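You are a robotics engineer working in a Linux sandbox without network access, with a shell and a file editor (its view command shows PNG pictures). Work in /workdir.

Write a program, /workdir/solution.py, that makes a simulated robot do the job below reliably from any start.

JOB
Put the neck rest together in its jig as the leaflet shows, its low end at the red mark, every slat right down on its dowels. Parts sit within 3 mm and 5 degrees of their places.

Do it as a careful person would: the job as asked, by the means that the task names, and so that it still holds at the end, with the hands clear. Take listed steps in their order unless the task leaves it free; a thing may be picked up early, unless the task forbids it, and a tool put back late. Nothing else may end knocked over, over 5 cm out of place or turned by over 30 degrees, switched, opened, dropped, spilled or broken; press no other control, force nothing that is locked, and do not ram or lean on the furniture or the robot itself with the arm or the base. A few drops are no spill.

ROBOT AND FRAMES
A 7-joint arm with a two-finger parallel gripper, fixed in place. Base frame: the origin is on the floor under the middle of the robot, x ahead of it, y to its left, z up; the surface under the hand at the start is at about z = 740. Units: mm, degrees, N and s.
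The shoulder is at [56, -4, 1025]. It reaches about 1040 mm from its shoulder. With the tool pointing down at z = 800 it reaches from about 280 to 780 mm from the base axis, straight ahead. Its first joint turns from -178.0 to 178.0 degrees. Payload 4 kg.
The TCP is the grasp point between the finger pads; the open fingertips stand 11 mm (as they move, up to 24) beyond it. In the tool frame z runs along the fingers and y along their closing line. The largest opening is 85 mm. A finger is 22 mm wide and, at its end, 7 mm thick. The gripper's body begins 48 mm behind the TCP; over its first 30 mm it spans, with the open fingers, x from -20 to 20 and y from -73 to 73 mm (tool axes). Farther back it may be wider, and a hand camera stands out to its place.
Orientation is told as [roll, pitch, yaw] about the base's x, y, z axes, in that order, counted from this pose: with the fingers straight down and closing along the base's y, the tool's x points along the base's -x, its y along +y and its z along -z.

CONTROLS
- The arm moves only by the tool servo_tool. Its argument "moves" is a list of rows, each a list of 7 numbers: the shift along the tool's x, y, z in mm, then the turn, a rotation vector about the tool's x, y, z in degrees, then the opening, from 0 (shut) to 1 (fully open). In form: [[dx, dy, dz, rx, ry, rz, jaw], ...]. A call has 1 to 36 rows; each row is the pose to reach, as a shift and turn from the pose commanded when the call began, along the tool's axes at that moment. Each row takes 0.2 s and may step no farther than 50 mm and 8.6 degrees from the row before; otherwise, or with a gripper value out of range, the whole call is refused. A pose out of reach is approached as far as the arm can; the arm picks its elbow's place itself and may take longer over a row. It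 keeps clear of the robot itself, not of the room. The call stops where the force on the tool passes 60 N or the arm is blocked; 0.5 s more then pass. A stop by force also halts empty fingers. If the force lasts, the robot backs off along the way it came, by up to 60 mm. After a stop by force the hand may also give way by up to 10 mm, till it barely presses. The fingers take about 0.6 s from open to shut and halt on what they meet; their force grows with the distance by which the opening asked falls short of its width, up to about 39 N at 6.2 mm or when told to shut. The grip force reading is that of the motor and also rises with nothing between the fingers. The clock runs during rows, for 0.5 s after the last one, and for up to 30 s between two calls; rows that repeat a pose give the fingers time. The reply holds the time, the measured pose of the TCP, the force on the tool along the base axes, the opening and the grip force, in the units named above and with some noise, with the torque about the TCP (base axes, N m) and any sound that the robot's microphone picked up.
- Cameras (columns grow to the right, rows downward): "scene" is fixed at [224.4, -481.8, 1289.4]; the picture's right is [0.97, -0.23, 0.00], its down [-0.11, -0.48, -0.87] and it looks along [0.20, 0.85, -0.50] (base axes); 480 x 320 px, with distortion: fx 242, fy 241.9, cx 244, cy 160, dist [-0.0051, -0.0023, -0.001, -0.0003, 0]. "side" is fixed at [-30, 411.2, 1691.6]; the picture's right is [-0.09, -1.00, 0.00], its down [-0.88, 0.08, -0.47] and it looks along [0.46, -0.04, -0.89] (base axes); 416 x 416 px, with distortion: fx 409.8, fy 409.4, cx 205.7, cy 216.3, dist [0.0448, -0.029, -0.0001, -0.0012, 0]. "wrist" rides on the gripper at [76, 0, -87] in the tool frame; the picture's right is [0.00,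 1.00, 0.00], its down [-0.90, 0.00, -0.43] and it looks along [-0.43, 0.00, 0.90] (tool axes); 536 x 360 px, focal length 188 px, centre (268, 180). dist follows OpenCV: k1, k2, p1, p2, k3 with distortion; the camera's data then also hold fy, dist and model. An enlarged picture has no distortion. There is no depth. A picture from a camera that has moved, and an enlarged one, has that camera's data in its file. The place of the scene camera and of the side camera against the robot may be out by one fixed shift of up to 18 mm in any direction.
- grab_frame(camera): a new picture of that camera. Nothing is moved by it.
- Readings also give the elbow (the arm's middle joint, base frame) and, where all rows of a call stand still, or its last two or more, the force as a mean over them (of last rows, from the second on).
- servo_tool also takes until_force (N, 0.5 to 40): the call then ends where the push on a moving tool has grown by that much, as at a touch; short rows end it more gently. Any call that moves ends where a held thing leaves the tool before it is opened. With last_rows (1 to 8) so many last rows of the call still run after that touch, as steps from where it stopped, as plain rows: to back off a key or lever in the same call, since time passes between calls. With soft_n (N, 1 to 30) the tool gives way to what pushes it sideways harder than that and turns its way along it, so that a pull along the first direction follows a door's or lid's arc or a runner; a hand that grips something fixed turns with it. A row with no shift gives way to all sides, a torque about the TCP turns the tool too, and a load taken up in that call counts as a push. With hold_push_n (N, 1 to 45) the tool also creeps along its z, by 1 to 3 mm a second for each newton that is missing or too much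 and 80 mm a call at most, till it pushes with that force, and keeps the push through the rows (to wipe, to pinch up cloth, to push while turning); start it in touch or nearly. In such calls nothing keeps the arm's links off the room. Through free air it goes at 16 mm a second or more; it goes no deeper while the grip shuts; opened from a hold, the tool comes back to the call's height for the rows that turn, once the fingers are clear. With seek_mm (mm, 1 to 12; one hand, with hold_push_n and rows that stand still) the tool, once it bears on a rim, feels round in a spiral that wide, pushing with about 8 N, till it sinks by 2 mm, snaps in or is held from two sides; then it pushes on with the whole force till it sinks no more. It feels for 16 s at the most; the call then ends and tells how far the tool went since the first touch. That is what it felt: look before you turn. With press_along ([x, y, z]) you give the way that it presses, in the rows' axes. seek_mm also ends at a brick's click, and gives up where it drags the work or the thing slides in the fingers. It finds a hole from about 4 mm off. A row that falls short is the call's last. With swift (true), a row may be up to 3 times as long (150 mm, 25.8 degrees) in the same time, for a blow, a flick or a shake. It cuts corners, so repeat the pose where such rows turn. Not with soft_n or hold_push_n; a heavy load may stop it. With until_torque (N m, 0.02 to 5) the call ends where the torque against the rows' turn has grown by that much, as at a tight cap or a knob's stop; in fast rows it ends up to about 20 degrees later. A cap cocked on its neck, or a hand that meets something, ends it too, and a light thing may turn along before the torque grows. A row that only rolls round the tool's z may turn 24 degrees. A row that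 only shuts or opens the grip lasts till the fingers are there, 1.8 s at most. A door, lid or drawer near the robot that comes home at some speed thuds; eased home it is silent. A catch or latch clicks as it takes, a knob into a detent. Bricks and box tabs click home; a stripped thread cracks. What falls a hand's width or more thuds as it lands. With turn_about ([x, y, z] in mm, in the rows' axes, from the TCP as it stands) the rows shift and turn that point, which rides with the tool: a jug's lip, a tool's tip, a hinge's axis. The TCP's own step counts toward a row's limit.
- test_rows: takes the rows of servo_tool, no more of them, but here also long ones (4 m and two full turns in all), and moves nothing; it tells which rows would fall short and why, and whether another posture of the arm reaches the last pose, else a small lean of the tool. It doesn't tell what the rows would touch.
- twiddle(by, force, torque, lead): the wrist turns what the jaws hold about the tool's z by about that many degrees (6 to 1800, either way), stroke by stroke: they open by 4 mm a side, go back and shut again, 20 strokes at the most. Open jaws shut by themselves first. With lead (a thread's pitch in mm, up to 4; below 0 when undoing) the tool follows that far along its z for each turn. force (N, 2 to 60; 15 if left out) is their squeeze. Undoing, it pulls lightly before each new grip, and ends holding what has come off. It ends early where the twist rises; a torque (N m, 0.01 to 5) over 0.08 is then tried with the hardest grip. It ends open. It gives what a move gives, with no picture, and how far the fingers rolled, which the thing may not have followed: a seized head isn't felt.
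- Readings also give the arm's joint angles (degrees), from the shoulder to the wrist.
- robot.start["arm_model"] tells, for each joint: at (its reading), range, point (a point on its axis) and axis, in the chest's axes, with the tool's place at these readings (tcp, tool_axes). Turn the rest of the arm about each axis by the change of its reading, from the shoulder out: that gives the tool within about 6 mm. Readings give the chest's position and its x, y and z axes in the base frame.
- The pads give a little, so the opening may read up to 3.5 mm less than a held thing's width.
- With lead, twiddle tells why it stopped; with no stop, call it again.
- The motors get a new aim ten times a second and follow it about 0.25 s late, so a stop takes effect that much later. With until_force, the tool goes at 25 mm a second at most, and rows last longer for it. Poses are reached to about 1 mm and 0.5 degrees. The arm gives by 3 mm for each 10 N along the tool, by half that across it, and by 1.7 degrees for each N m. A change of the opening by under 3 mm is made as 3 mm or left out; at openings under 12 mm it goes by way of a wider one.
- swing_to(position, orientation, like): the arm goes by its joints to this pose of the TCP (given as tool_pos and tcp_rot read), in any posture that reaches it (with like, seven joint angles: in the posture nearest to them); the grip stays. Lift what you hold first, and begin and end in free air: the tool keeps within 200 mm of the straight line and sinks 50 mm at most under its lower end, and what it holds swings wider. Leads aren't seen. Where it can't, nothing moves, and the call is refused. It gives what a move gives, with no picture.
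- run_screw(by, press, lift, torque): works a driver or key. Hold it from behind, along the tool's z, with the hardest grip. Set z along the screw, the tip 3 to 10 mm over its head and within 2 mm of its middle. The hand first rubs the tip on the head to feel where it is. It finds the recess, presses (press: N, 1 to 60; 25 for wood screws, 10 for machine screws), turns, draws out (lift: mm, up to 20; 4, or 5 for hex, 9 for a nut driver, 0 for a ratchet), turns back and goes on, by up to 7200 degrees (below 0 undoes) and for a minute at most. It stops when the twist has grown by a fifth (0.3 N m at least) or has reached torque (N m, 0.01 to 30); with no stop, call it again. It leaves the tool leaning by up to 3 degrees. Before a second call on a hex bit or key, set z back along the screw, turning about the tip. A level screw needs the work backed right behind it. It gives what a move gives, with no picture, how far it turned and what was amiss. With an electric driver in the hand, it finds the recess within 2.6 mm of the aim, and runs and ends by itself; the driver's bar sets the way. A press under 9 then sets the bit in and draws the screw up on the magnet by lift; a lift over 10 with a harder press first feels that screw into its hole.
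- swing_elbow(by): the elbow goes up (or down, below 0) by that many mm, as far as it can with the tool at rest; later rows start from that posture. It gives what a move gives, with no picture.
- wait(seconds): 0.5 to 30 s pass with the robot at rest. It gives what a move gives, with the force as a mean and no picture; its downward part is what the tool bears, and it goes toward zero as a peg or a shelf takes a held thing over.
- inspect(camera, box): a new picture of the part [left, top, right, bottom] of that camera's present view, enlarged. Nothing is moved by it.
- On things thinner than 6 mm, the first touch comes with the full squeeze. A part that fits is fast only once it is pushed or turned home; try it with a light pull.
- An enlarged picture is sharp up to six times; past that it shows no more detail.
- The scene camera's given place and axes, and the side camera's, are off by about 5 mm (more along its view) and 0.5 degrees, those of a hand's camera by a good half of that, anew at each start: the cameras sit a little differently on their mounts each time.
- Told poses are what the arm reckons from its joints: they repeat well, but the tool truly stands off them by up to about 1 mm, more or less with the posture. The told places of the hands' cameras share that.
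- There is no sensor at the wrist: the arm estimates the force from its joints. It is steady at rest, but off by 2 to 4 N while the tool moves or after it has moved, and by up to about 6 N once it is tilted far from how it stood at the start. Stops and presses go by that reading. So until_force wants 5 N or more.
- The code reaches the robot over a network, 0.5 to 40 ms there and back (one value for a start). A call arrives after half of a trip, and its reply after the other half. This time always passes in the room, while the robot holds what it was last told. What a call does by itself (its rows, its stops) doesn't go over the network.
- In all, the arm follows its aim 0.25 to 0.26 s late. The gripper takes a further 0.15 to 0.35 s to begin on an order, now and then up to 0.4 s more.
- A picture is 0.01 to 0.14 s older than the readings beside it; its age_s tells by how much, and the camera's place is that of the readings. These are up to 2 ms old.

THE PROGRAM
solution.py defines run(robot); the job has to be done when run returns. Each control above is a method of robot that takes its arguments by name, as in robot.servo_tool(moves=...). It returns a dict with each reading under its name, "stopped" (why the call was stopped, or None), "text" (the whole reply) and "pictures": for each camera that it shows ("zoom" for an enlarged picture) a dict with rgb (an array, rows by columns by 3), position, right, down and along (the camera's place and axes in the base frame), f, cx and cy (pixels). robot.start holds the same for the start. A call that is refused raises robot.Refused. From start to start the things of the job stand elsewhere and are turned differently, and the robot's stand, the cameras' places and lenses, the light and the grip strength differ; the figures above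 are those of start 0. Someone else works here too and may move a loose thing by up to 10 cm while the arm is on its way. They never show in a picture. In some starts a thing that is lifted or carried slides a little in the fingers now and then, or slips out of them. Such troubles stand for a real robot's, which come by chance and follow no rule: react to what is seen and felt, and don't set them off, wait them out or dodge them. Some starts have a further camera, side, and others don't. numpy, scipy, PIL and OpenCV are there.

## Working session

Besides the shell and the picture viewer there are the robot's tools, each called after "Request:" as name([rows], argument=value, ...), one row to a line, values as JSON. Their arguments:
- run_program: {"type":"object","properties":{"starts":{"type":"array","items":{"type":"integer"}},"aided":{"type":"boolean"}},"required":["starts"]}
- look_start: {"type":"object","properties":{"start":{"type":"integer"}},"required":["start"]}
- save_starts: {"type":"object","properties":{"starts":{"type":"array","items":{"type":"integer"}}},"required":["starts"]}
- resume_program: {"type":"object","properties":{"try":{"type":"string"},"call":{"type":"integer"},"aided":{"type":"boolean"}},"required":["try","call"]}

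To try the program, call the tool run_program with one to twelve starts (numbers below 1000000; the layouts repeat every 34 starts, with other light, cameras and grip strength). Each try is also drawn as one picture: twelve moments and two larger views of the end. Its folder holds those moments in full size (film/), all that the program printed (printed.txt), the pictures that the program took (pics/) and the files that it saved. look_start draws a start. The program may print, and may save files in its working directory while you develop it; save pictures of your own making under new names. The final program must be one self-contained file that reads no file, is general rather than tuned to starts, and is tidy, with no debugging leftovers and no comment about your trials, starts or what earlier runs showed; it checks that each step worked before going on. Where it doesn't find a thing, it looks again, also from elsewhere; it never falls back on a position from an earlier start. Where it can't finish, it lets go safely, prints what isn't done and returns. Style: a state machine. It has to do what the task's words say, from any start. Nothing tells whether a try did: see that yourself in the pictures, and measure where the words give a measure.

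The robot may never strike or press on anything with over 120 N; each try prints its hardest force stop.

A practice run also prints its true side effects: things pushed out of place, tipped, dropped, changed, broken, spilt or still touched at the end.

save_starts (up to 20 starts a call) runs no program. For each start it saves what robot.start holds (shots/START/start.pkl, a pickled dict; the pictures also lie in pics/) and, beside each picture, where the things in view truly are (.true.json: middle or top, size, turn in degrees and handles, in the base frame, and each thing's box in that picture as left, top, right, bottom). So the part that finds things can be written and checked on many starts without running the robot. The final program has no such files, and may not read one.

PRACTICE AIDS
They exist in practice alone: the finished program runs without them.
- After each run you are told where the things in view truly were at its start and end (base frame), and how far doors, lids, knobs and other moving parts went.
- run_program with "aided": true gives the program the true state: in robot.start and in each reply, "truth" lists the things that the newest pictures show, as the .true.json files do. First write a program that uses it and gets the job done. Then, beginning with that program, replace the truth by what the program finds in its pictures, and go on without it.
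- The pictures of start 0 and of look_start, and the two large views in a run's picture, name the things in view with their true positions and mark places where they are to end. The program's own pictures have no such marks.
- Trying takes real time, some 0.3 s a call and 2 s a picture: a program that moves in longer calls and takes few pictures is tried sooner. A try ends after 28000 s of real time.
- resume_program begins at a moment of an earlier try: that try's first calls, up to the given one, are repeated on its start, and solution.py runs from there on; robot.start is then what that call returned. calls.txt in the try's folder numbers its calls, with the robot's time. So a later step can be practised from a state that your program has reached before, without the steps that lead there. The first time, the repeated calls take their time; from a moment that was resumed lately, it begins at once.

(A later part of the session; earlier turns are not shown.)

```bash
cd /workdir; cat src/e_arm.py src/f_plan.py
```

```text
# ----------------------------------------------------------------------------- the arm

UPPER_ARM, FOREARM = 420.8, 314.4
WRIST_REACH = (285.0, 729.0)         # how near and how far the wrist's centre may be from the shoulder


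class Trouble(Exception):
    """A step did not go as planned."""


class FellShort(Trouble):
    """A move ended early, though it touched nothing."""


class Arm:
    """Motions and pictures; every move is planned from the measured pose."""

    def __init__(self, robot):
        self.robot = robot
        self.reading = robot.start
        self.jaw = robot.start["gripper_width"]
        self.mount = np.eye(4)
        joints = robot.start["arm_model"]["point"]
        self.shoulder = np.array(robot.start["chest position"]) + (*joints[0][:2], joints[1][2])

    @property
    def pose(self):
        turned = Rotation.from_euler("xyz", self.reading["tcp_rot"], degrees=True).as_matrix()
        return pose(self.reading["tool_pos"], turned @ TOOL_DOWN)

    @property
    def opening(self):
        return self.reading["gripper_width"]

    def azimuth(self, place):
        return bearing(place[:3, 3] - self.shoulder)

    def twist(self, place):
        """How far the camera's side is turned from pointing straight away from the robot."""
        return wrap(bearing(place[:3, 0]) - self.azimuth(place))

    def posture(self, place):
        """With the elbow up: the upper arm's forward lean, and the wrist's bend inward and sideways."""
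        wrist = apply(place, -WRIST_LENGTH * Z) - self.shoulder
        span, side = norm(wrist), unit(np.cross(Z, wrist))
        spread = np.arccos(min((UPPER_ARM ** 2 + span ** 2 - FOREARM ** 2) / (2 * UPPER_ARM * span), 1))
        upper = turn(-side * np.degrees(spread)) @ unit(wrist)
        fore = unit(wrist - UPPER_ARM * upper)
        return (np.degrees(np.arctan2(upper @ np.cross(side, Z), upper[2])),
                np.degrees(np.arctan2(place[:3, 2] @ np.cross(side, fore), place[:3, 2] @ fore)),
                np.degrees(np.arcsin(place[:3, 2] @ side)))

    def span(self, place):
        return norm(apply(place, -WRIST_LENGTH * Z) - self.shoulder)

    def reaches(self, place, spare=0.0):
        if not WRIST_REACH[0] < self.span(place) < WRIST_REACH[1] - spare or abs(self.twist(place)) > 140:
            return False
        lean, inward, sideways = self.posture(place)
        return lean > 12 and -0.4 * abs(sideways) < inward < 105

    def strain(self, place):
        """A cost for poses that turn the last joint far, or nearly stretch the wrist or the arm straight."""
        return (abs(self.twist(place)) / 60 + max(22 - norm(self.posture(place)[1:]), 0) / 4
                + max(self.span(place) - 700, 0) / 5)

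    def send(self, poses, **options):
        """Run through poses, given as if the tool stood just where it was told to; True if not stopped."""
        start, jaw = self.pose, float(np.clip(self.jaw / MAX_OPENING, 0, 1))
        self.reading = self.robot.servo_tool(moves=[[*offset(start, p).tolist(), jaw] for p in poses], **options)
        if "left the tool" in (self.reading["stopped"] or ""):
            raise Trouble("the part slipped out of the fingers")
        return self.reading["stopped"] is None

    def leg(self, start, end, speed, twist=None):
        """Eased rows from one pose straight to another, turning the way that the wrist can."""
        swing = wrap(self.azimuth(end) - self.azimuth(start))
        yaw = swing + self.twist(end) - (self.twist(start) if twist is None else twist)
        rest = turn_vector(start[:3, :3].T @ turn(-Z * yaw) @ end[:3, :3])
        shift = end[:3, 3] - start[:3, 3]
        count = int(np.ceil(1.3 * max(norm(shift) / speed, (abs(yaw) + norm(rest)) / 7.0, 0.5)))
        shares = np.arange(1, count + 1) / count
        return [pose(start[:3, 3] + share * shift, turn(Z * yaw * share) @ start[:3, :3] @ turn(rest * share))
                for share in 0.45 * shares + 0.55 * shares ** 2 * (3 - 2 * shares)]

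    def path(self, places, speed=40.0):
        return [row for start, end in zip(places, places[1:]) for row in self.leg(start, end, speed)]

    def follow(self, rows):
        """Run rows through free air, in as few calls as they allow."""
        while rows:
            start, count = self.pose, 1
            while count < min(len(rows), 34) and norm(turn_vector(inverse(start) @ rows[count])) < 100:
                count += 1
            batch, rows = rows[:count], rows[count:]
            if not self.send(batch + batch[-1:] * (0 if rows else 2)) and "force" in self.reading["stopped"]:
                raise Trouble("the hand ran into something")
            miss = offset(batch[-1], self.pose)
            if norm(miss[:3]) > 10 or norm(miss[3:]) > 3:
                raise FellShort("a move fell short")
            rows = rows and self.leg(self.pose, batch[-1], 40.0) + rows

    def move(self, *places, speed=40.0):
        self.follow(self.path([self.pose, *places], speed))

    def settle(self, place):
        """Go to a pose nearby, and trim it till it is about as exact as the arm gets."""
        for _ in range(4):
            miss = offset(place, self.pose)
            if norm(miss[:3]) + 1.5 * norm(miss[3:]) < 1.2:
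                return
            self.move(place, speed=20)

    def feel(self, place, force, step=2.5):
        """Go straight to a pose in short rows; True if a touch of that force ended it."""
        start = self.pose
        count = int(np.clip(np.ceil(norm(offset(start, place)[:3]) / step), 1, 34))
        rows = [blend(start, place, (k + 1) / count) for k in range(count)]
        return not self.send(rows + rows[-1:], until_force=force)

    def tip_height(self, surface):
        """The height of the shut fingertips over a surface (the xy plane of a pose)."""
        return apply(inverse(surface) @ self.pose, lattice((-11, 11), (0,), (fingertip_depth(0),)))[:, 2].min()

    def probe(self, surface, force):
        self.feel(shifted(self.pose, -surface[:3, 2] * (self.tip_height(surface) + 14)), force)

    def jiggle(self, held, nudges):
        """Press a held part down lightly while it makes small moves in its own axes."""
        start = self.pose
        rows = [held @ nudge(np.array(delta, float)) @ inverse(held) @ start for delta in nudges for _ in range(2)]
        self.send(rows + [start] * 3, hold_push_n=10, press_along=(-held[:3, 2] @ start[:3, :3]).tolist())

    def set_jaw(self, opening):
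        self.jaw = opening
        self.send([self.pose] * 4)

    def unwind(self):
        """Turn the camera to the far side of the hand, towards the middle of the last joint's range."""
        start = self.pose
        last = self.reading["joint angles"][6]
        twist = last + wrap(self.twist(start) - last)
        self.follow(self.leg(start, pose(start[:3, 3], hand_axes(self.azimuth(start), 0)), 40.0, twist))

    def raise_elbow(self, beyond=0.0):
        """Bring the elbow back up over the hand if it has swung out by more than an angle."""
        if abs(self.reading["joint angles"][2]) > beyond and self.posture(self.pose)[0] > 10:
            before = self.reading["joint angles"]
            self.reading = self.robot.swing_elbow(by=200)
            debug("elbow", before, self.reading["joint angles"])

    @property
    def contorted(self):
        angles = self.reading["joint angles"]
        return angles[1] < 0 or abs(angles[2]) > 80 or abs(angles[4]) > 100 or angles[5] < 0

    def straighten(self):
        """Swing the joints back to the plain posture, elbow up; this needs free air round the hand."""
        place = self.pose
        self.reading = self.robot.swing_to(position=self.reading["tool_pos"], orientation=self.reading["tcp_rot"],
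                                           like=[self.azimuth(place), 20, 0, 90, 0, 70, self.twist(place)])

    def look(self, points=None, margin=15.0):
        """A picture from the hand, enlarged as far as it still holds those of the points above the fingers."""
        if points is not None:
            whole = self.robot.start["pictures"]["wrist"]
            size = np.array(whole["rgb"].shape[1::-1])
            local = apply(inverse(self.pose @ CAMERA_IN_TOOL), points)
            depth = np.maximum(local[:, 2:], 20)
            low = np.clip(((local[:, :2] - margin) / depth * whole["f"]).min(0) + size / 2, 0, size)
            high = np.clip(((local[:, :2] + margin) / depth * whole["f"]).max(0) + size / 2, 0, size * (1, 0.6))
            half = size / 2 * max(((high - low) / size).max(), 1 / 6)
            if half[0] < 0.45 * size[0]:
                middle = np.clip((low + high) / 2, half, size - half)
                box = [int(v) for v in (*(middle - half), *(middle + half))]
                return View(self.robot.inspect(camera="wrist", box=box)["pictures"]["zoom"], self.mount, self.opening)
        return View(self.robot.grab_frame(camera="wrist")["pictures"]["wrist"], self.mount, self.opening)

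    def viewpoint(self, target, yaw, lean, distance):
        """A pose in reach, near the one asked for, that shows a target well above the fingers."""
        sight, side = turn(-Y * 8) @ Z, turn(Z * bearing(target - self.shoulder)) @ Y
        for pull, nearer in sorted(product(range(-32, 50, 4), range(0, 40, 8)), key=lambda c: abs(c[0]) + c[1]):
            axes = turn(-side * pull) @ hand_axes(yaw, lean)
            place = pose(target - axes @ (sight * distance * (1 - nearer / 100) + CAMERA_IN_TOOL[:3, 3]), axes)
            if self.reaches(place, spare=25) and place[2, 3] > target[2] + 120:
                return place
        raise Trouble("no viewpoint is in reach")
# ----------------------------------------------------------------------------- ways to hold a part

LEAN = 18.0        # the hand's usual lean, which gives its camera a good view of a held part
DETOUR = 15.0      # the cost of each time that a part has to be put down and taken anew


@dataclass(eq=False)
class Grasp:
    hand: np.ndarray       # the tool's pose in the part's frame
    width: float           # of the wood between the fingers
    taken_at: float        # the part's roll when it is taken
    left_at: float         # and when it is put down
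    cost: float
    direct: bool = False   # whether the part can go straight into the jig, held like this
    opening: float = 0.0


def face_grasps(shape, taken_at, left_at, xs, depths, detours):
    """Grasps across a part, from over the long face that is up at a given roll."""
    for x, depth, yaw, lean in product(xs, depths, (0, 180), (LEAN, 10, 2, 25, 32, 40, 48)):
        width, height = (shape.top(x + 11), shape.thickness) if taken_at % 180 else (shape.thickness, shape.top(x))
        axes, middle = hand_axes(yaw, lean), (width if taken_at % 180 else height) / 2
        tip = Z * (height / 2 - depth + 11 * np.sin(np.radians(lean)))
        hand = pose((x, 0, middle)) @ roll(-taken_at) @ pose(tip - axes[:, 2] * fingertip_depth(width), axes)
        direct = not detours and abs(x - xs[0]) < 40
        cost = abs(lean - LEAN) / 5 + abs(x - xs[0]) / 8 + (depths[0] - depth) / 3
        yield Grasp(hand, width, taken_at, left_at, cost + DETOUR * max(detours, not direct), direct)


def handle_grasps(shape, handles, width):
    """Grasps by a horn or dowel of a part that lies on its side; a quarter turn then stands it up."""
    for handle, side, slant, yaw in product(handles, (-1, 1), (65, 72, 55, 45, 30), (-90, 90)):
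        axes = turn(-X * side * slant) @ hand_axes(yaw, 0)
        across, up = 1.8 + 11 * np.cos(np.radians(slant)), 1.8 + 11 * np.sin(np.radians(slant))
        tip = np.array([0, side * (across - shape.thickness / 2), up])
        yield Grasp(handle @ pose(tip - axes[:, 2] * fingertip_depth(width), axes), width, 90 * side, 0,
                    DETOUR + abs(slant - 65) / 5)


def list_grasps(shape):
    """All ways to take a part, the best first. One that is the wrong way up is left tilted, to tip over."""
    xs = shape.grip_x + np.array([0, -12, 12, -35, 35, -60, 60, -80, 80] + [-120, 120] * (shape is SLAT))
    depths = {STRETCHER: (20, 16, 12), CHEEK: (37, 31, 25), SLAT: (13, 9.5, 6.5)}[shape]
    grasps = list(face_grasps(shape, 0, 0, xs, depths, 0))
    for side in (-1, 1):
        if shape is SLAT:
            grasps += face_grasps(shape, 90 * side, 50 * side, xs[:5], (14,), 1)
        else:
            grasps += face_grasps(shape, 90 * side, 90 * side, (14, -22, -59) if shape is CHEEK else xs[:7], (14, 9), 2)
            grasps += face_grasps(shape, 180, 140 * side, xs[:5], (14,), 3)
    if shape is STRETCHER:
        grasps += handle_grasps(shape, [pose((x, 0, 14)) for x in (-117.75, 117.75)], 14.5)
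    if shape is CHEEK:
        grasps += handle_grasps(shape, DOWELS[4:2:-1], 2 * DOWEL_RADIUS)
    return sorted(grasps, key=lambda grasp: grasp.cost)


GRASPS = {shape: list_grasps(shape) for shape in (STRETCHER, CHEEK, SLAT)}

# ----------------------------------------------------------------------------- the bench and what is on it

STEPS = ([("stretcher", level_pose(x, 0, 0, 90)) for x in (SLOT_X, -SLOT_X)]
         + [("cheek", level_pose(0, y, 0, 0)) for y in (-NOTCH_Y, NOTCH_Y)]
         + [(colour, dowel @ level_pose(0, 0, 0, 90)) for colour, dowel in zip(SLAT_COLOURS, DOWELS)])
HALF_TURN = level_pose(0, 0, 0, 180)


class Skyline:
    """A map of how high things stand on the bench, each of them grown by a margin."""

    CELL, CELLS = 5.0, 480

    def __init__(self, things, bench):
        heights = np.full((self.CELLS, self.CELLS), bench, np.float32)
        points = np.vstack([thing.points for thing in things])
        np.maximum.at(heights, self.cells(points), points[:, 2])
        self.heights = cv2.dilate(heights, cv2.getStructuringElement(cv2.MORPH_ELLIPSE, (9, 9)))

    def cells(self, points):
        cells = np.clip(np.round(points[..., :2] / self.CELL + self.CELLS / 2), 0, self.CELLS - 1).astype(int)
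        return cells[..., 0], cells[..., 1]

    def gap(self, points):
        """The least height of a set of points over what is under them."""
        return (points[..., 2] - self.heights[self.cells(points)]).min(-1)


class Bench:
    """What is known of the jig and the parts, and the plans that follow from it."""

    def __init__(self, arm, jig):
        self.arm, self.jig = arm, jig
        self.level, self.facing = jig[2, 3] - PLATE[2], bearing(jig[:3, 0])
        self.loose, self.placed = [], [None] * len(STEPS)

    @property
    def step(self):
        return self.placed.index(None)

    @property
    def missing(self):
        """The kinds of the parts whose whereabouts are unknown."""
        kinds = [kind for (kind, _), part in zip(STEPS, self.placed) if part is None]
        for part in self.loose:
            kinds.remove(part.kind)
        return kinds

    @property
    def uncovered(self):
        """The parts that carry no other."""
        layers = [[part for part in self.placed[a:b] if part] for a, b in ((4, None), (2, 4), (0, 2))]
        return self.loose + next(filter(None, layers), [])

    def things(self, but=None):
        return [Part("jig", self.jig)] + [part for part in self.loose + self.placed if part and part is not but]

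    def forget(self, part):
        self.loose = [other for other in self.loose if other is not part]
        self.placed = [None if other is part else other for other in self.placed]

    def stands(self, part):
        return part.pose[2, 2] > 0.999 and abs(part.pose[2, 3] - self.level) < 1

    def at_leaflet(self, points):
        """Which points lie in the room behind the jig that is left to the leaflet."""
        x, y, z = np.moveaxis(apply(inverse(self.jig), points), -1, 0)
        return (x > 155 + 0.36 * (z + PLATE[2])) & (abs(y) < 340) & (z < 270)

    def room(self, points, things):
        """The least distance from some points to these things; far below 0 if they meet bench or leaflet."""
        if points[:, 2].min() < self.level + 0.8 or self.at_leaflet(points).any():
            return -99.0
        return min(thing.distance(points).min() for thing in things)

    def seats(self):
        """The poses that put the next part in its place, going by the parts that carry it."""
        kind, place = STEPS[self.step]
        if kind == "cheek":
            far, near = (max((apply(part.pose, X * x) for x in (-NOTCH_Y, NOTCH_Y)),
                             key=lambda p: place[1, 3] * apply(inverse(self.jig), p)[1]) for part in self.placed[:2])
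            return [level_pose(*((far + near) / 2)[:2], self.jig[2, 3], bearing(far - near))]
        seat = self.jig @ place
        if kind != "stretcher":
            right, left = (cheek.pose @ DOWELS[self.step - 4] for cheek in self.placed[2:4])
            along = unit(left[:3, 3] - right[:3, 3])
            across = unit(np.cross(left[:3, 2] + right[:3, 2], along))
            seat = pose((left[:3, 3] + right[:3, 3]) / 2, np.column_stack([along, across, np.cross(along, across)]))
        return [seat, seat @ HALF_TURN]

    def seat_for(self, hand):
        """The seat that suits the arm best with the hand so placed on the part; None if none is in reach."""
        seats = [seat for seat in self.seats() if all(self.arm.reaches(seat @ pose(Z * z) @ hand) for z in (0, 32))]
        return min(seats, key=lambda seat: self.arm.strain(seat @ hand), default=None)

    def seated(self, part):
        """Whether a part seems to lie in the next seat."""
        return any(norm(apply(seat, part.shape.points) - part.points).max() < 3.5 for seat in self.seats())

    def plan_grasp(self, part, things, shunned=()):
        """The best way to take a part that the arm's reach and the things round it allow; or None."""
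        best, due = None, part.kind == STEPS[self.step][0]
        for grasp in GRASPS[part.shape]:
            if best and grasp.cost > best.cost:
                break
            tool, level = part.pose @ grasp.hand, (part.pose @ roll(-grasp.taken_at))[2, 2]
            if level < 0.6 or not (self.arm.reaches(tool) and self.arm.reaches(shifted(tool, 50 * Z))):
                continue
            seat = self.seat_for(grasp.hand) if grasp.direct and due else None
            cost = grasp.cost + self.arm.strain(tool) + 10 * (1 - level) + 4 * sum(h is grasp.hand for h in shunned)
            cost += DETOUR * (grasp.direct and due) if seat is None else self.arm.strain(seat @ grasp.hand)
            if best and cost > best.cost or self.room(apply(tool, hand_points(grasp.width)), things) == -99:
                continue
            for margin in (5.0, 4.0, 3.0, 2.0):
                points = apply(tool, hand_points(grasp.width + 2 * margin))
                points = np.vstack([points + way_out(tool) * rise for rise in (0, 15, 40)])
                room = min(self.room(points, things), part.distance(points).min() + 3)
                if room > margin - 0.5:
                    break
            cost += 5 - margin + 4 * max(1.5 - room, 0)
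            if room > -2 and (best is None or cost < best.cost):
                best = replace(grasp, cost=cost, direct=seat is not None, opening=grasp.width + 2 * margin)
        return best

    def hemmed_in(self):
        """A slat so near the jig that the cheeks would keep the hand from it, with a grasp for now; or None."""
        cheeks = [Part(kind, self.jig @ place) for kind, place in STEPS if kind == "cheek"]
        for part in self.loose:
            if part.shape is SLAT and abs(apply(inverse(self.jig), part.middle)[1]) < 210:
                now, later = (self.plan_grasp(part, self.things(but=part) + more) for more in ([], cheeks))
                if now and (later is None or later.cost > now.cost + 4):
                    return part, now
        return None

    def free_spot(self, part, grasp):
        """Where to put a held part down: in the hand's reach, and best so that it is easy to take again."""
        things = self.things(but=part)
        if part.kind != STEPS[self.step][0]:
            things += [Part(kind, self.jig @ place) for kind, place in STEPS]
        skyline, spots = Skyline(things, self.level), []
        shifts = apply(self.jig, lattice(range(-150, 106, 15), range(-555, 556, 15), (0,))) * (1, 1, 0)
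        for yaw in range(0, 360, 30):
            place = resting(part.shape, np.zeros(3), self.facing + yaw, grasp.left_at, self.level)
            points = shifts[:, None] + apply(place, part.shape.points)
            free = (skyline.gap(points) > -0.5) & ~self.at_leaflet(points).any(1)
            free &= (apply(inverse(self.jig), points)[..., 0] > -170).all(1)
            spots += [shifted(place, shift) for shift in shifts[free]]
        spots.sort(key=lambda s: norm(s[:3, 3] - part.pose[:3, 3]) + 2 * norm(s[:3, 3] - self.jig[:3, 3]))
        rated = []
        for spot in spots:
            tool = spot @ grasp.hand
            if not (self.arm.reaches(tool) and self.arm.reaches(shifted(tool, 80 * Z))):
                continue
            if self.room(apply(tool, hand_points(grasp.width + 8)), things) > 8:
                then = self.plan_grasp(Part(part.kind, spot), things)
                rated.append(((then.cost if then else 99) + self.arm.strain(tool) + 0.05 * len(rated), spot))
                if len(rated) > 15 and min(r[0] for r in rated) < max(grasp.cost - 3, 8) or len(rated) > 80:
                    break
        if not rated:
            raise Trouble("there is no free spot for the part")
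        return min(rated, key=lambda r: r[0])[1]

    def route(self, goal, points, part, speed):
        """Rows for the lowest clear way to a pose, for these points of the hand and the part in it, if any."""
        start, arm = self.arm.pose, self.arm
        stops, ahead = [start, goal], apply(inverse(self.jig), start[:3, 3])[0]
        if part and ahead > 20 and norm(goal[:2, 3] - start[:2, 3]) > 100:
            stops.insert(1, shifted(start, -self.jig[:3, 0] * ahead))
        rows, skyline = [start] + arm.path(stops, speed), Skyline(self.things(but=part), self.level)
        heights = np.array([row[2, 3] + max(12 - skyline.gap(apply(row, points)), 0) for row in rows])
        apart = abs(np.subtract.outer(*[np.arange(len(rows))] * 2))
        heights = (heights - 20 * np.maximum(apart - 1, 0)).max(1)
        heights = np.minimum(np.maximum.accumulate(heights), np.maximum.accumulate(heights[::-1])[::-1])
        rows = [shifted(row, Z * (height - row[2, 3])) for row, height in zip(rows, heights)]
        return arm.leg(start, rows[0], speed) + rows + arm.leg(rows[-1], goal, speed)
```

```bash
cd /workdir; cat src/g_job.py
```

```text
# ----------------------------------------------------------------------------- the job

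BENCH_LEVEL = 740.0                   # roughly, till the jig has been touched
CALIBRATION_VIEWS = ((0, 35, 270), (-85, 20, 300), (-70, -5, 290), (0, -10, 290), (70, -5, 290), (85, 20, 300),
                     (0, 10, 230))    # yaw, lean and distance
SURVEY = [[(40, 430), (40, 270)], [(40, -270), (40, -430)], [(140, 500), (140, 350)], [(140, -350), (140, -500)],
          [(-40, 560), (-40, 200)], [(-40, -200), (-40, -560)], [(0, -90), (0, 90)]]   # pairs of spots by the jig
INSERTION = {STRETCHER: (30, 17, -2), CHEEK: (46, 34, -2), SLAT: (30, 21, 7.5)}   # heights: hover, entry, end
JIGGLE = [(x, y, 0, 0, 0, yaw) for x, y, yaw in ((1.5, 0, 0), (3, 0, 0), (-1.5, 0, 0), (-3, 0, 0), (0, 2, 0),
                                                  (0, -2, 0), (0, 0, 1), (0, 0, -1))]
SEEN = 0.15                           # the least agreement of a picture with a part's pose
MAX_SETBACKS = 12                     # troubles and detours in one step


class Assembly:
    """The state machine: each state is a method that returns the next one."""

    def __init__(self, robot):
        self.arm, self.bench = Arm(robot), None
        self.part = self.grasp = self.seat = None    # what is being handled, how, and where it is to go
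        self.grip = None                             # the part's pose in the tool's frame, while it is held
        self.tried, self.presses, self.setbacks = [], 0, 0

    # -- the hand and what it holds

    @property
    def held(self):
        return self.arm.pose @ self.grip

    @property
    def holding(self):
        return self.grip is not None and self.arm.opening > self.grasp.width - 5

    @property
    def others(self):
        return self.bench.things(but=self.part)

    def travel(self, goal):
        arm, points, part, speed = self.arm, hand_points(round(self.arm.opening)), None, 40.0
        if self.grip is not None:
            points = np.vstack([points, apply(self.grip, self.part.shape.points)])
            part, speed = self.part, 20.0 if self.part.shape is CHEEK else 25.0
        arm.raise_elbow(beyond=35)
        for _ in range(3):
            try:
                return arm.follow(self.bench.route(goal, points, part, speed))
            except FellShort:
                debug("fell short", arm.reading["text"].replace("\n", " | "))
                arm.raise_elbow()
        raise Trouble("the arm cannot get there")

    def view_from(self, target, yaw, lean, distance, points):
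        self.travel(self.arm.viewpoint(target, yaw, lean, distance))
        return self.arm.look(points)

    def clear_of_part(self, tool):
        """The first pose on the way out from a grasp at which the fingers could shut over the part."""
        for rise in range(20, 90, 3):
            place = shifted(tool, way_out(tool) * rise)
            if self.part.distance(apply(place, hand_points(0))).min() > 10:
                break
        return place

    def check_grip(self):
        """See whether the part has slid in the fingers; a plain sinking is likelier than any other shift."""
        if not self.holding:
            raise Trouble("the part is no longer in the fingers")
        shape, view = self.part.shape, self.arm.look(apply(self.held, self.part.shape.points))
        before = view.tool @ self.grip
        sunk, quality = refit(shape, before, [view], (0, 0, 3, 0, 0, 0), [-Z * z for z in (0, 4, 8)])
        free, better = refit(shape, sunk, [view], (6, 0.3, 3, 0.3, 4, 0.4), [X * x for x in (0, -8, 8)])
        place = free if better > quality + 0.1 else sunk
        debug("in hand", offset(before, sunk)[:3], quality, offset(before, free), better, self.arm.opening)
        if max(quality, better) > SEEN and norm(apply(place, shape.points) - apply(before, shape.points)).max() > 1.5:
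            self.grip = inverse(view.tool) @ place
        debug_held(self)

    def let_go(self, slack):
        self.grip = None
        self.arm.set_jaw(self.arm.opening + slack)
        self.arm.move(self.clear_of_part(self.arm.pose), speed=15)

    # -- finding things

    def rediscover(self, views, kind, near):
        """Look in these views for a part that may lie any way round a spot."""
        bench, known = self.bench, self.bench.things()
        found = find_parts(views, [kind], bench.level, known) + [find_astray(views, kind, near, bench.level, known)]
        found = [part for part in found if part and not bench.at_leaflet(part.middle - 60 * bench.jig[:3, 0])]
        debug("rediscover", kind, [(p.middle, roll_of(p.pose), agreement(p.shape, p.pose, views, known)) for p in found])
        if found:
            bench.loose.append(max(found, key=lambda part: np.prod(agreement(part.shape, part.pose, views, known))))

    def review(self, views, parts):
        """Bring these parts' poses up to date, as far as the views show them, and seek those that are gone."""
        bench = self.bench
        for part in parts:
            others, face = bench.things(but=part), apply(part.pose, face_points(part.shape))
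            if sum(in_sight(view, face + 30 * Z * (part is self.part), others).mean() > 0.7 for view in views) < 2:
                continue
            if part in bench.loose:
                place = confirm(views, part.shape, part.pose, bench.level, others)
                debug("review", part.kind, part.middle, place is not None and offset(part.pose, place))
                if place is not None:
                    part.pose = place
                    continue
            elif self.in_place(part, views, others) is not None:
                continue
            bench.forget(part)
            self.rediscover(views, part.kind, part.middle)

    def in_place(self, part, views, others):
        """The exact pose of a part that should be in its seat; None if the views don't show it there."""
        place, quality = refit(part.shape, part.pose, views, (3, 3, 0, 0, 0, 2), others=others)
        debug("in place", part.kind, offset(part.pose, place), quality)
        return place if quality > SEEN and norm(apply(place, part.shape.points) - part.points).max() < 3.5 else None

    # -- states

    def locate_jig(self):
        """Find the jig, calibrate the hand's camera on it, and touch it for its height."""
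        arm, level = self.arm, BENCH_LEVEL + PLATE[2]
        arm.unwind()
        views = [View(picture, opening=MAX_OPENING if name == "wrist" else None)
                 for name, picture in arm.robot.start["pictures"].items()]
        sightings = sorted(filter(None, (find_jig(view, level) for view in views)), key=lambda found: -found[1])
        spots = [(place[:3, 3], bearing(place[:3, 0]), 330) for place, _ in sightings]
        spots += [(turn(Z * yaw) @ (600, 0, level), yaw, 450) for yaw in (0, -35, 35, -70, 70)]
        for spot, yaw, distance in spots:
            arm.move(arm.viewpoint(spot, yaw, 15, distance))
            views = [arm.look()]
            sighting = find_jig(views[0], level)
            if sighting:
                break
        else:
            raise Trouble("the jig is nowhere in sight")
        jig = fit(JIG, sighting[0], views, (20, 20, 0, 0, 0, 8), (20, 14, 10, 6, 4))
        for yaw, lean, distance in CALIBRATION_VIEWS:
            arm.move(arm.viewpoint(jig[:3, 3], bearing(jig[:3, 0]) + yaw, lean, distance))
            views.append(arm.look(apply(jig, JIG.points)))
        jig, arm.mount = calibrate(views, jig, 50)
        debug("jig0", jig[:3, 3], bearing(jig[:3, 0]), offset(np.eye(4), arm.mount), agreement(JIG, jig, views), arm.reading["joint angles"])
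        if min(agreement(JIG, jig, views)) < 0.3:
            raise Trouble("the pictures of the jig do not agree")
        arm.jaw = 0
        arm.move(jig @ pose(45 * Z, hand_axes(0, LEAN)))
        arm.probe(jig, 8)
        jig = shifted(jig, Z * arm.tip_height(jig))
        arm.move(shifted(arm.pose, 30 * Z), speed=20)
        jig, arm.mount = calibrate(views, jig, 0.1)
        self.bench, arm.jaw = Bench(arm, jig), 40
        debug("jig", jig[:3, 3], self.bench.facing, offset(np.eye(4), arm.mount), agreement(JIG, jig, views))
        return self.survey

    def survey(self):
        """Look along the bench till every part is accounted for."""
        bench = self.bench
        for spots in SURVEY:
            if not bench.missing:
                break
            views = [self.view_from(apply(bench.jig, (x, y, 0)), bench.facing, 15, 500,
                                    apply(bench.jig, lattice((x - 220, x + 230), (y - 240, y + 240), (0, 60))))
                     for x, y in spots]
            bench.loose += [part for part in find_parts(views, bench.missing, bench.level, bench.things())
                            if not bench.at_leaflet(part.middle - 20 * bench.jig[:3, 0])]
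            for kind in set(bench.missing) if self.setbacks else ():
                self.rediscover(views, kind, apply(bench.jig, (*np.mean(spots, 0), 0)))
        debug("survey", [(p.kind, apply(inverse(bench.jig), p.pose[:3, 3]).round().tolist()) for p in bench.loose], bench.missing)
        return self.choose

    def choose(self):
        """Pick the part for the next step, and the way to take it; one that has gone astray comes first."""
        arm, bench = self.arm, self.bench
        self.part = None
        if arm.contorted:
            debug("contorted", arm.reading["joint angles"])
            self.travel(pose(bench.jig[:3, 3] + 300 * Z, hand_axes(bearing(arm.pose[:3, 0]), 0)))
            arm.straighten()
            debug("straightened", arm.reading["joint angles"], arm.reading["stopped"])
        if None not in bench.placed:
            return self.check_all
        kind = STEPS[bench.step][0]
        parts = [part for part in bench.loose if part.kind == kind]
        for part in parts:
            if bench.seated(part) and self.presses < 2:
                self.part, self.grasp = part, GRASPS[part.shape][0]
                return self.revisit
        plans = [(part, bench.plan_grasp(part, bench.things(but=part), self.tried)) for part in parts]
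        plans = [(part, grasp) for part, grasp in plans if grasp]
        if not plans:
            raise Trouble(f"no {kind} part can be taken" if parts else f"no {kind} part is to be seen")
        self.part, self.grasp = min(plans, key=lambda plan: plan[1].cost + 99 * bench.stands(plan[0])
                                    + min(norm(plan[0].middle - bench.jig[:3, 3]), 260) / 8)
        if kind == "cheek" and bench.stands(self.part) and self.setbacks < 4:
            self.part, self.grasp = bench.hemmed_in() or (self.part, self.grasp)
        debug("== step", bench.step, kind, self.part.pose[:3, 3], "roll", roll_of(self.part.pose), "hand", self.grasp.hand[:3, 3], self.grasp.hand[:3, 2], self.grasp.opening, self.grasp.cost, self.grasp.direct, self.grasp.taken_at, self.grasp.left_at)
        return self.approach

    def approach(self):
        """Come over the part in two stages, with a fresh look at it after each."""
        arm, part, hand = self.arm, self.part, self.grasp.hand
        arm.jaw = self.grasp.opening
        backs = [part.pose @ hand @ pose(-Z * back) for back in range(130, 0, -10)]
        goal = next(filter(arm.reaches, backs), backs[-1])
        for slides in ((0, -8, 8, -16, 16), (0,)):
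            self.travel(goal)
            place, quality = refit(part.shape, part.pose, [arm.look(part.points)], ON_A_LEVEL,
                                   [X * x for x in slides], self.others)
            debug("approach", offset(part.pose, place), quality, arm.reading["joint angles"])
            if quality < SEEN:
                raise Trouble("the part is no longer where it was seen")
            part.pose = place
            goal = self.clear_of_part(place @ hand)
        arm.settle(goal)
        return self.take

    def take(self):
        arm, part, grasp = self.arm, self.part, self.grasp
        self.tried.append(grasp.hand)
        tool = part.pose @ grasp.hand
        if arm.feel(tool, 9, 4.0):
            raise Trouble("a finger came down on something")
        debug("down", offset(tool, arm.pose), arm.opening)
        arm.set_jaw(0)
        debug("shut", arm.opening, arm.reading["grasp_force"], offset(tool, arm.pose))
        if abs(arm.opening + 1 - grasp.width) > 4:
            raise Trouble("the fingers did not shut on the part")
        view = arm.look(part.points)
        place, quality = refit(part.shape, part.pose, [view], (3, 3, 0, 0, 0, 2), others=self.others)
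        debug("taken", offset(part.pose, place), quality)
        if grasp.direct and quality < 0.7 * SEEN:
            raise Trouble("the part does not lie in the fingers as planned")
        self.grip, self.presses = inverse(view.tool) @ (place if quality > SEEN else part.pose), 0
        debug_held(self)
        arm.move(shifted(arm.pose, way_out(arm.pose) * 16), speed=12)
        self.seat = self.bench.seat_for(grasp.hand) if grasp.direct else None
        return self.put_down if self.seat is None else self.insert

    def insert(self):
        """Carry the part over its seat and lower it in by feel, jiggling it if it hangs up."""
        arm, seat = self.arm, self.seat
        hover, entry, end = INSERTION[self.part.shape]

        def over_seat(height):
            return seat @ pose(Z * height) @ inverse(self.grip)

        def short_by():
            return offset(seat, self.held)[2] - max(end, 0)

        self.travel(over_seat(hover))
        for tolerance in (2.5, 2.5, 8.0):
            self.check_grip()
            arm.settle(over_seat(entry))
            touched = arm.feel(over_seat(end), 10)
            debug("insert", touched, offset(seat, self.held), arm.reading["contact_force"], arm.reading["joint angles"])
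            if short_by() > 1.5:
                arm.jiggle(self.held, JIGGLE)
                debug("jiggled", offset(seat, self.held), arm.reading["contact_force"], arm.reading["stopped"])
                self.check_grip()
            if short_by() < tolerance:
                self.part.pose = seat
                self.let_go(4 if self.part.shape is SLAT else 8)
                return self.press
            arm.move(over_seat(hover), speed=12)
        raise Trouble("the part does not go into its place")

    def revisit(self):
        """Go back to a part that lies in its seat already."""
        self.part.pose = self.seat = self.bench.seat_for(self.grasp.hand)
        if self.seat is None:
            raise Trouble("the seat is out of reach")
        self.travel(self.clear_of_part(self.seat @ self.grasp.hand))
        return self.press

    def press(self):
        """Push a stretcher or slat home with the shut fingers, which also tells whether it is right down."""
        arm, shape = self.arm, self.part.shape
        self.presses += 1
        if shape is not CHEEK:
            top = self.seat @ pose(Z * shape.height)
            arm.set_jaw(0)
            arm.probe(top, 15)
            debug("pressed", arm.tip_height(top))
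            if arm.tip_height(top) > 2:
                arm.jiggle(top, JIGGLE)
                debug("pressed again", arm.tip_height(top))
            height = arm.tip_height(top)
            arm.move(shifted(arm.pose, top[:3, 2] * 16), speed=12)
            if abs(height) > 2.5:
                raise Trouble("the part is not right down in its place")
        return self.verify

    def verify(self):
        """See that the part sits in its place, and note just where, for the parts that go on it."""
        arm, bench, part = self.arm, self.bench, self.part
        arm.jaw = 40
        view = self.view_from(part.middle, bearing(arm.pose[:3, 0]), 15, 300, part.points)
        place = self.in_place(part, [view], self.others)
        if place is None:
            raise Trouble("the part is not seen in its place")
        part.pose = place
        bench.loose.remove(part)
        bench.placed[bench.step] = part
        self.tried, self.presses, self.setbacks = [], 0, 0
        return self.choose

    def put_down(self):
        """Set the held part down on a free spot, from where it can be taken in a better way."""
        arm, part = self.arm, self.part
        part.pose = self.held
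        spot = self.bench.free_spot(part, self.grasp)
        debug("put down at", apply(inverse(self.bench.jig), spot[:3, 3]), bearing(spot[:3, 0]) - self.bench.facing, roll_of(spot))
        self.travel(shifted(spot @ inverse(self.grip), 20 * Z))
        self.check_grip()
        arm.feel(shifted(spot @ inverse(self.grip), -2 * Z), 7)
        debug("set", offset(spot, self.held), arm.reading["joint angles"])
        debug_held(self)
        part.pose, self.tried, self.setbacks = spot, [], self.setbacks + 1
        self.let_go(6)
        arm.move(arm.pose @ pose(-30 * Z))
        return self.search

    def search(self):
        """Look from three sides round the part that was handled last, and note what has changed there."""
        bench = self.bench
        spot = (self.part.middle if self.part else bench.jig[:3, 3]) * (1, 1, 0) + Z * (bench.level + 20)
        self.arm.jaw = 40
        views = [self.view_from(spot, self.arm.azimuth(pose(spot)) + yaw, lean, 400,
                                spot + lattice((-190, 190), (-190, 190), (0, 60)))
                 for yaw, lean in ((0, 15), (-55, 25), (55, 25))]
        self.review(views, sorted(bench.uncovered, key=lambda part: (part is not self.part, norm(part.middle - spot))))
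        return self.survey

    def check_all(self):
        """With the hand well clear, see that every slat is still in its place."""
        bench = self.bench
        self.part, points = None, np.vstack([part.points for part in bench.placed])
        views = [self.view_from(points.mean(0), bench.facing + yaw, 20, 360, points) for yaw in (-50, 50)]
        self.review(views, bench.uncovered)
        if None in bench.placed:
            raise Trouble("a slat has left its place")
        return None

    def recover(self):
        """Get the hand free after a trouble, then look anew."""
        arm = self.arm
        if self.bench is None:
            return self.locate_jig
        if self.holding:
            return self.put_down
        if self.grip is not None:
            self.part.pose, self.grip = self.held, None
        if arm.jaw < arm.opening:
            arm.set_jaw(arm.opening + 8)
        arm.move(shifted(arm.pose, way_out(arm.pose) * 40), speed=15)
        return self.search

    def give_up(self):
        """Lower a held part till it rests, let go, rise, and tell what is left to do."""
        arm, placed = self.arm, self.bench.placed if self.bench else [None] * len(STEPS)
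        print("Not done:", ", ".join(f"part {k + 1} ({STEPS[k][0]})" for k, part in enumerate(placed) if not part))
        if self.holding:
            lowest = apply(self.held, self.part.shape.points)[:, 2].min()
            arm.feel(shifted(arm.pose, Z * (self.bench.level - lowest)), 7)
            arm.set_jaw(arm.opening + 10)
        arm.move(shifted(arm.pose, Z * np.clip(BENCH_LEVEL + 250 - arm.pose[2, 3], 0, 150)), speed=20)
        return None

    def run(self):
        state = self.locate_jig
        while state:
            last_try = self.setbacks > MAX_SETBACKS
            try:
                state = self.give_up() if last_try else state()
            except (Trouble, self.arm.robot.Refused) as trouble:
                print(f"In state '{state.__name__}': {trouble}")
                debug("TROUBLE", state.__name__, trouble, self.arm.reading["text"].replace("\n", " | "))
                self.setbacks += 1
                state = None if last_try else self.recover


def run(robot):
    Assembly(robot).run()
```

```bash
cd /workdir; cat dev/debug.py dev/footer.py dev/drop_main.py dev/cfg.py dev/ed.py dev/load.py dev/calls.py dev/pp.py dev/plan_all.py dev/plan_one.py dev/t3.py; ls runs
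```

```text
def debug(*a):
    np.set_printoptions(precision=2, suppress=True, linewidth=200, legacy='1.25')
    print(f'[{len(_REC[0].log) if _REC else 0}]', *[round(float(x), 2) if isinstance(x, (float, np.floating)) else np.array(x) if isinstance(x, tuple) else x for x in a], file=_LOG, flush=True)
_REC = []
import sys as _sys
_LOG = open('debug.txt', 'w') if __name__ != 'core' else _sys.stdout


def debug_held(job):
    held = job.held
    if not _REC: return
    debug("HELD", job.part.kind, apply(held, Z * job.part.shape.height / 2), bearing(held[:3, 0]), np.degrees(np.arccos(min(held[2, 2], 1))))
    for n, kw, r in _REC[0].log[::-1][:1]:
        for t in r.get("truth", {}).get("things", []) if isinstance(r.get("truth"), dict) else r.get("truth", []):
            d = np.array(t.get("centre", (0, 0, 0))) - apply(held, Z * job.part.shape.height / 2)
            if norm(d) < 28:
                debug("   truth", t["name"], "in part", d @ held[:3, :3], "in tool", d @ job.arm.pose[:3, :3], t["yaw"], t["tilt"])


# ---- development recorder (not part of the program)
import pickle as _pickle, time as _time, traceback as _tb
class _Rec:
    def __init__(s, robot):
        s._r = robot; s.start = robot.start; s.Refused = robot.Refused; s.log = [('start', {}, robot.start)]
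    def __getattr__(s, name):
        f = getattr(s._r, name)
        def call(**kw):
            r = f(**kw); s.log.append((name, kw, r)); return r
        return call
_run = run
def run(robot):
    rec = _Rec(robot); _REC.append(rec)
    try:
        _run(rec)
    finally:
        import cv2 as _cv
        out = []
        for n, kw, r in rec.log:
            r = dict(r); r['pictures'] = {k: {**p, 'rgb': _cv.imencode('.png', p['rgb'])[1]} for k, p in r.get('pictures', {}).items()}
            out.append((n, kw, r))
        _pickle.dump(out, open('rec.pkl', 'wb'))


# ---- forced drops (development only)
_travel = Assembly.travel
_state = {}
def _dropping_travel(self, goal):
    if 'rng' not in _state:
        _state['rng'] = rng = np.random.default_rng(int(self.arm.robot.start['pictures']['wrist']['rgb'].sum()) + SEED)
        _state['steps'] = PICK(rng)
        debug('DROP STEPS', _state['steps'])
    if self.grip is not None and self.seat is not None and self.bench.step in _state['steps']:
        _state['steps'].remove(self.bench.step)
        arm = self.arm
        points = np.vstack([hand_points(round(arm.opening)), apply(self.grip, self.part.shape.points)])
        rows = self.bench.route(goal, points, self.part, 20.0 if self.part.shape is CHEEK else 25.0)
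        k = int(_state['rng'].integers(3, len(rows) + 1))
        start = arm.pose
        k = min(k, 36)
        arm.reading = arm.robot.servo_tool(moves=[[*offset(start, p).tolist(), 0.0 if i < k - 3 else (arm.opening + 6) / 85] for i, p in enumerate(rows[:k])])
        arm.set_jaw(0)
        debug('FORCED DROP', k, len(rows), arm.opening, self.held[:3, 3])
        raise Trouble('forced drop')
    return _travel(self, goal)
Assembly.travel = _dropping_travel

SEED = 0
def PICK(rng): return {0, 1, 2, 3}
_choose = Assembly.choose
def choose(self):
    return None if self.bench.placed[3] else _choose(self)
Assembly.choose = choose
def sub(f,a,b,cnt=1):
    f='/workdir/src/'+f
    t=open(f).read(); assert a in t,(f,a); open(f,'w').write(t.replace(a,b,cnt))
def between(f,a,b,new):
    f='/workdir/src/'+f
    t=open(f).read(); i=t.index(a); j=t.index(b,i); open(f,'w').write(t[:i]+new+t[j:])
import sys,pickle,glob,re,numpy as np,cv2
sys.path.insert(0,'/workdir/dev')
from core import *
from truth import truth
np.set_printoptions(precision=2,suppress=True,linewidth=200)
def load(d):
    log=pickle.load(open(d+'/rec.pkl','rb'))
    for n,kw,r in log:
        for p in r['pictures'].values(): p['rgb']=cv2.imdecode(p['rgb'],cv2.IMREAD_COLOR)
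    return log
def pics(log):
    out=[];op=85
    for n,kw,r in log:
        op=r.get('gripper_width',op)
        if n in('inspect','grab_frame'):
            out.append((list(r['pictures'].values())[0],op))
    return out
def calib(d):
    t=open(d+'/debug.txt').read() if glob.glob(d+'/debug.txt') else open(d+'/printed.txt').read()
    m=re.search(r'jig \[(.*?)\] (\S+) \[(.*?)\]',t)
    return level_pose(*map(float,m[1].split()),float(m[2])),nudge(np.array(list(map(float,m[3].split()))))
def true_parts(s):
    return [Part(k,level_pose(*xy,740,yaw)) for k,xy,yaw in truth(s) if k!='leaflet']
def draw(view,items,scale=2,colour=(0,255,0)):
    img=np.clip(np.exp(view.colour)-20,0,255).astype(np.uint8)[...,::-1]
    img=cv2.resize(img,None,fx=scale,fy=scale,interpolation=cv2.INTER_CUBIC)
    for it in items:
        shape,place=it[:2]; c=it[2] if len(it)>2 else colour
        e=Edges(view,shape,place,1)
        for p in e.pixels: cv2.circle(img,tuple(np.round(((p+.5)*scale-.5)*16).astype(int).tolist()),12,c,-1,cv2.LINE_AA,4)
    return img
import sys,pickle,numpy as np
np.set_printoptions(precision=2,suppress=True,linewidth=220)
log=pickle.load(open(sys.argv[1]+'/rec.pkl','rb'))
for i in range(int(sys.argv[2]),min(int(sys.argv[3]),len(log))):
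    n,kw,r=log[i]
    if 'tool_pos' in r:
        print(i+1,n,r['time'],len(kw.get('moves',[])),np.array(kw.get('moves',[[0]])[-1]),{k:v for k,v in kw.items() if k!='moves'},r['tool_pos'],r['tcp_rot'],r['contact_force'],r['gripper_width'],r['grasp_force'],r['stopped'],*([r['joint angles']] if len(sys.argv)>4 else []))
    else: print(i+1,n,{k:v for k,v in kw.items() if k!='moves'},r['text'][:150] if n=='test_rows' else '')
from load import *
out=[]
for a in sys.argv[1:]:
    d,idx=a.split(':'); log=load('runs/'+d)
    for i in map(int,idx.split(',')):
        r=log[i-1][2]
        im=list(r['pictures'].values())[0]['rgb'][...,::-1].copy(); im=cv2.resize(im,(536,360))
        cv2.putText(im,f'{d}:{i}',(5,15),0,0.5,(255,0,0),1); out.append(im)
out+=[out[0]*0]*(-len(out)%3)
cv2.imwrite('view/a.png',np.vstack([np.hstack(out[i:i+3]) for i in range(0,len(out),3)]))
from load import *
import time,json
class R: pass
for s in range(34):
    r=R(); r.start=pickle.load(open(f'/workdir/shots/{s}/start.pkl','rb'))
    arm=Arm(r)
    f=[find_jig(View(p,opening=85 if n=='wrist' else None),752.) for n,p in r.start['pictures'].items()]
    jig=max(filter(None,f),key=lambda f:f[1])[0]
    b=Bench(arm,jig); b.loose=true_parts(s)
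    t=time.time(); out=[]
    if len(b.loose)!=11: print(s,'parts',len(b.loose))
    # viewpoints
    for yaw,lean,d in CALIBRATION_VIEWS+((0,15,330),): arm.viewpoint(jig[:3,3],b.facing+yaw,lean,d)
    for sp in SURVEY:
        for x,y in sp:
            try: arm.viewpoint(apply(jig,(x,y,0)),b.facing,15,500)
            except Trouble: out.append(f'noview{x,y}')
    while None in b.placed:
        kind=STEPS[b.step][0]
        if kind=='cheek' and (h:=b.hemmed_in()):
            sp=b.free_spot(*h); out.append('room'+str(apply(inverse(jig),h[0].middle)[1].round())+str(apply(inverse(jig),sp[:3,3])[:2].round())+f'{wrap(bearing(sp[:3,0])-b.facing):.0f}'); h[0].pose=sp; continue
        plans=[(p,b.plan_grasp(p,b.things(but=p))) for p in b.loose if p.kind==kind]
        if not plans: out.append('missing'); break
        ok=[p for p in plans if p[1]]
        if not ok: out.append('NONE'); part=plans[0][0]
        else:
            part,g=min(ok,key=lambda p:p[1].cost+min(norm(p[0].middle-jig[:3,3]),260)/8)
            lean=np.degrees(np.arccos(-g.hand[2,2]))
            out.append(f"{lean:.0f}/{g.cost:.0f}"+('' if g.direct else '*'))
            if not g.direct:
                sp=b.free_spot(part,g); out.append(str(apply(inverse(jig),sp[:3,3])[:2].round())+str(b.plan_grasp(Part(kind,sp),b.things(but=part)).direct))
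        part.pose=b.seats()[0]; b.loose.remove(part); b.placed[b.step]=part
    print(s,round(norm((jig[:3,3]-arm.shoulder)[:2])),round(wrap(b.facing-arm.azimuth(jig))),' '.join(out),f'{time.time()-t:.1f}s')
from load import *
class R: pass
for s in map(int,sys.argv[1:]):
    r=R(); r.start=pickle.load(open(f'/workdir/shots/{s}/start.pkl','rb'))
    arm=Arm(r)
    f=[find_jig(View(p,opening=85 if n=='wrist' else None),752.) for n,p in r.start['pictures'].items()]
    jig=max(filter(None,f),key=lambda f:f[1])[0]
    b=Bench(arm,jig); b.loose=true_parts(s)
    print(s,sorted([(round(apply(inverse(jig),p.pose[:3,3])[1]),round(apply(inverse(jig),p.pose[:3,3])[0]),p.kind,round(wrap(2*(bearing(p.pose[:3,0])-b.facing))/2)) for p in b.loose]))
    while None in b.placed:
        kind=STEPS[b.step][0]
        plans=[(p,b.plan_grasp(p,b.things(but=p))) for p in b.loose if p.kind==kind]
        print('  ',b.step,[(round(apply(inverse(jig),p.pose[:3,3])[1]),g and round(g.cost,1)) for p,g in plans])
        ok=[p for p in plans if p[1]]
        part=min(ok,key=lambda p:p[1].cost+norm(p[0].middle-jig[:3,3])/100)[0] if ok else plans[0][0]
        part.pose=b.seats()[0]; b.loose.remove(part); b.placed[b.step]=part
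from load import *
import time
out=[]
for d,idx,near in (('runs/016_start3',(43,45,47),(398,441)),('runs/016_start7',(59,61,64),(532,30))):
    log=load(d); jig,m=calib(d); s=int(d.split('start')[1])
    vs=[View(log[i-1][2]['pictures']['zoom'],m,30) for i in idx]
    known=true_parts(s)
    gone=min((p for p in known if p.kind=='stretcher'),key=lambda p:norm(p.pose[:3,3]-jig[:3,3])); known.remove(gone)
    t=time.time()
    g=Silhouettes(vs,'stretcher',known).likeliest(np.array(near,float),740,6); print(time.time()-t)
    p=find_astray(vs,'stretcher',np.array(near,float),740,known); print(time.time()-t, p and p.middle)
    out.append(np.hstack([draw(v,[(STRETCHER,g[0],(255,0,0))]+([(STRETCHER,p.pose)] if p else []),1) for v in vs]))
cv2.imwrite('view/a.png',np.vstack(out))
003_start0
004_start5
005_start5
006_start5
007_start0
008_start1
008_start6
008_start9
009_start1
010_start34
010_start35
010_start40
010_start43
010_start45
010_start47
010_start48
010_start64
011_start5
012_start5
013_start34
014_start5
015_start10
015_start2
015_start3
015_start4
015_start5
015_start7
016_start10
016_start12
016_start14
016_start2
016_start3
016_start4
016_start5
016_start7
017_start1
017_start26
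018_start19
018_start23
```

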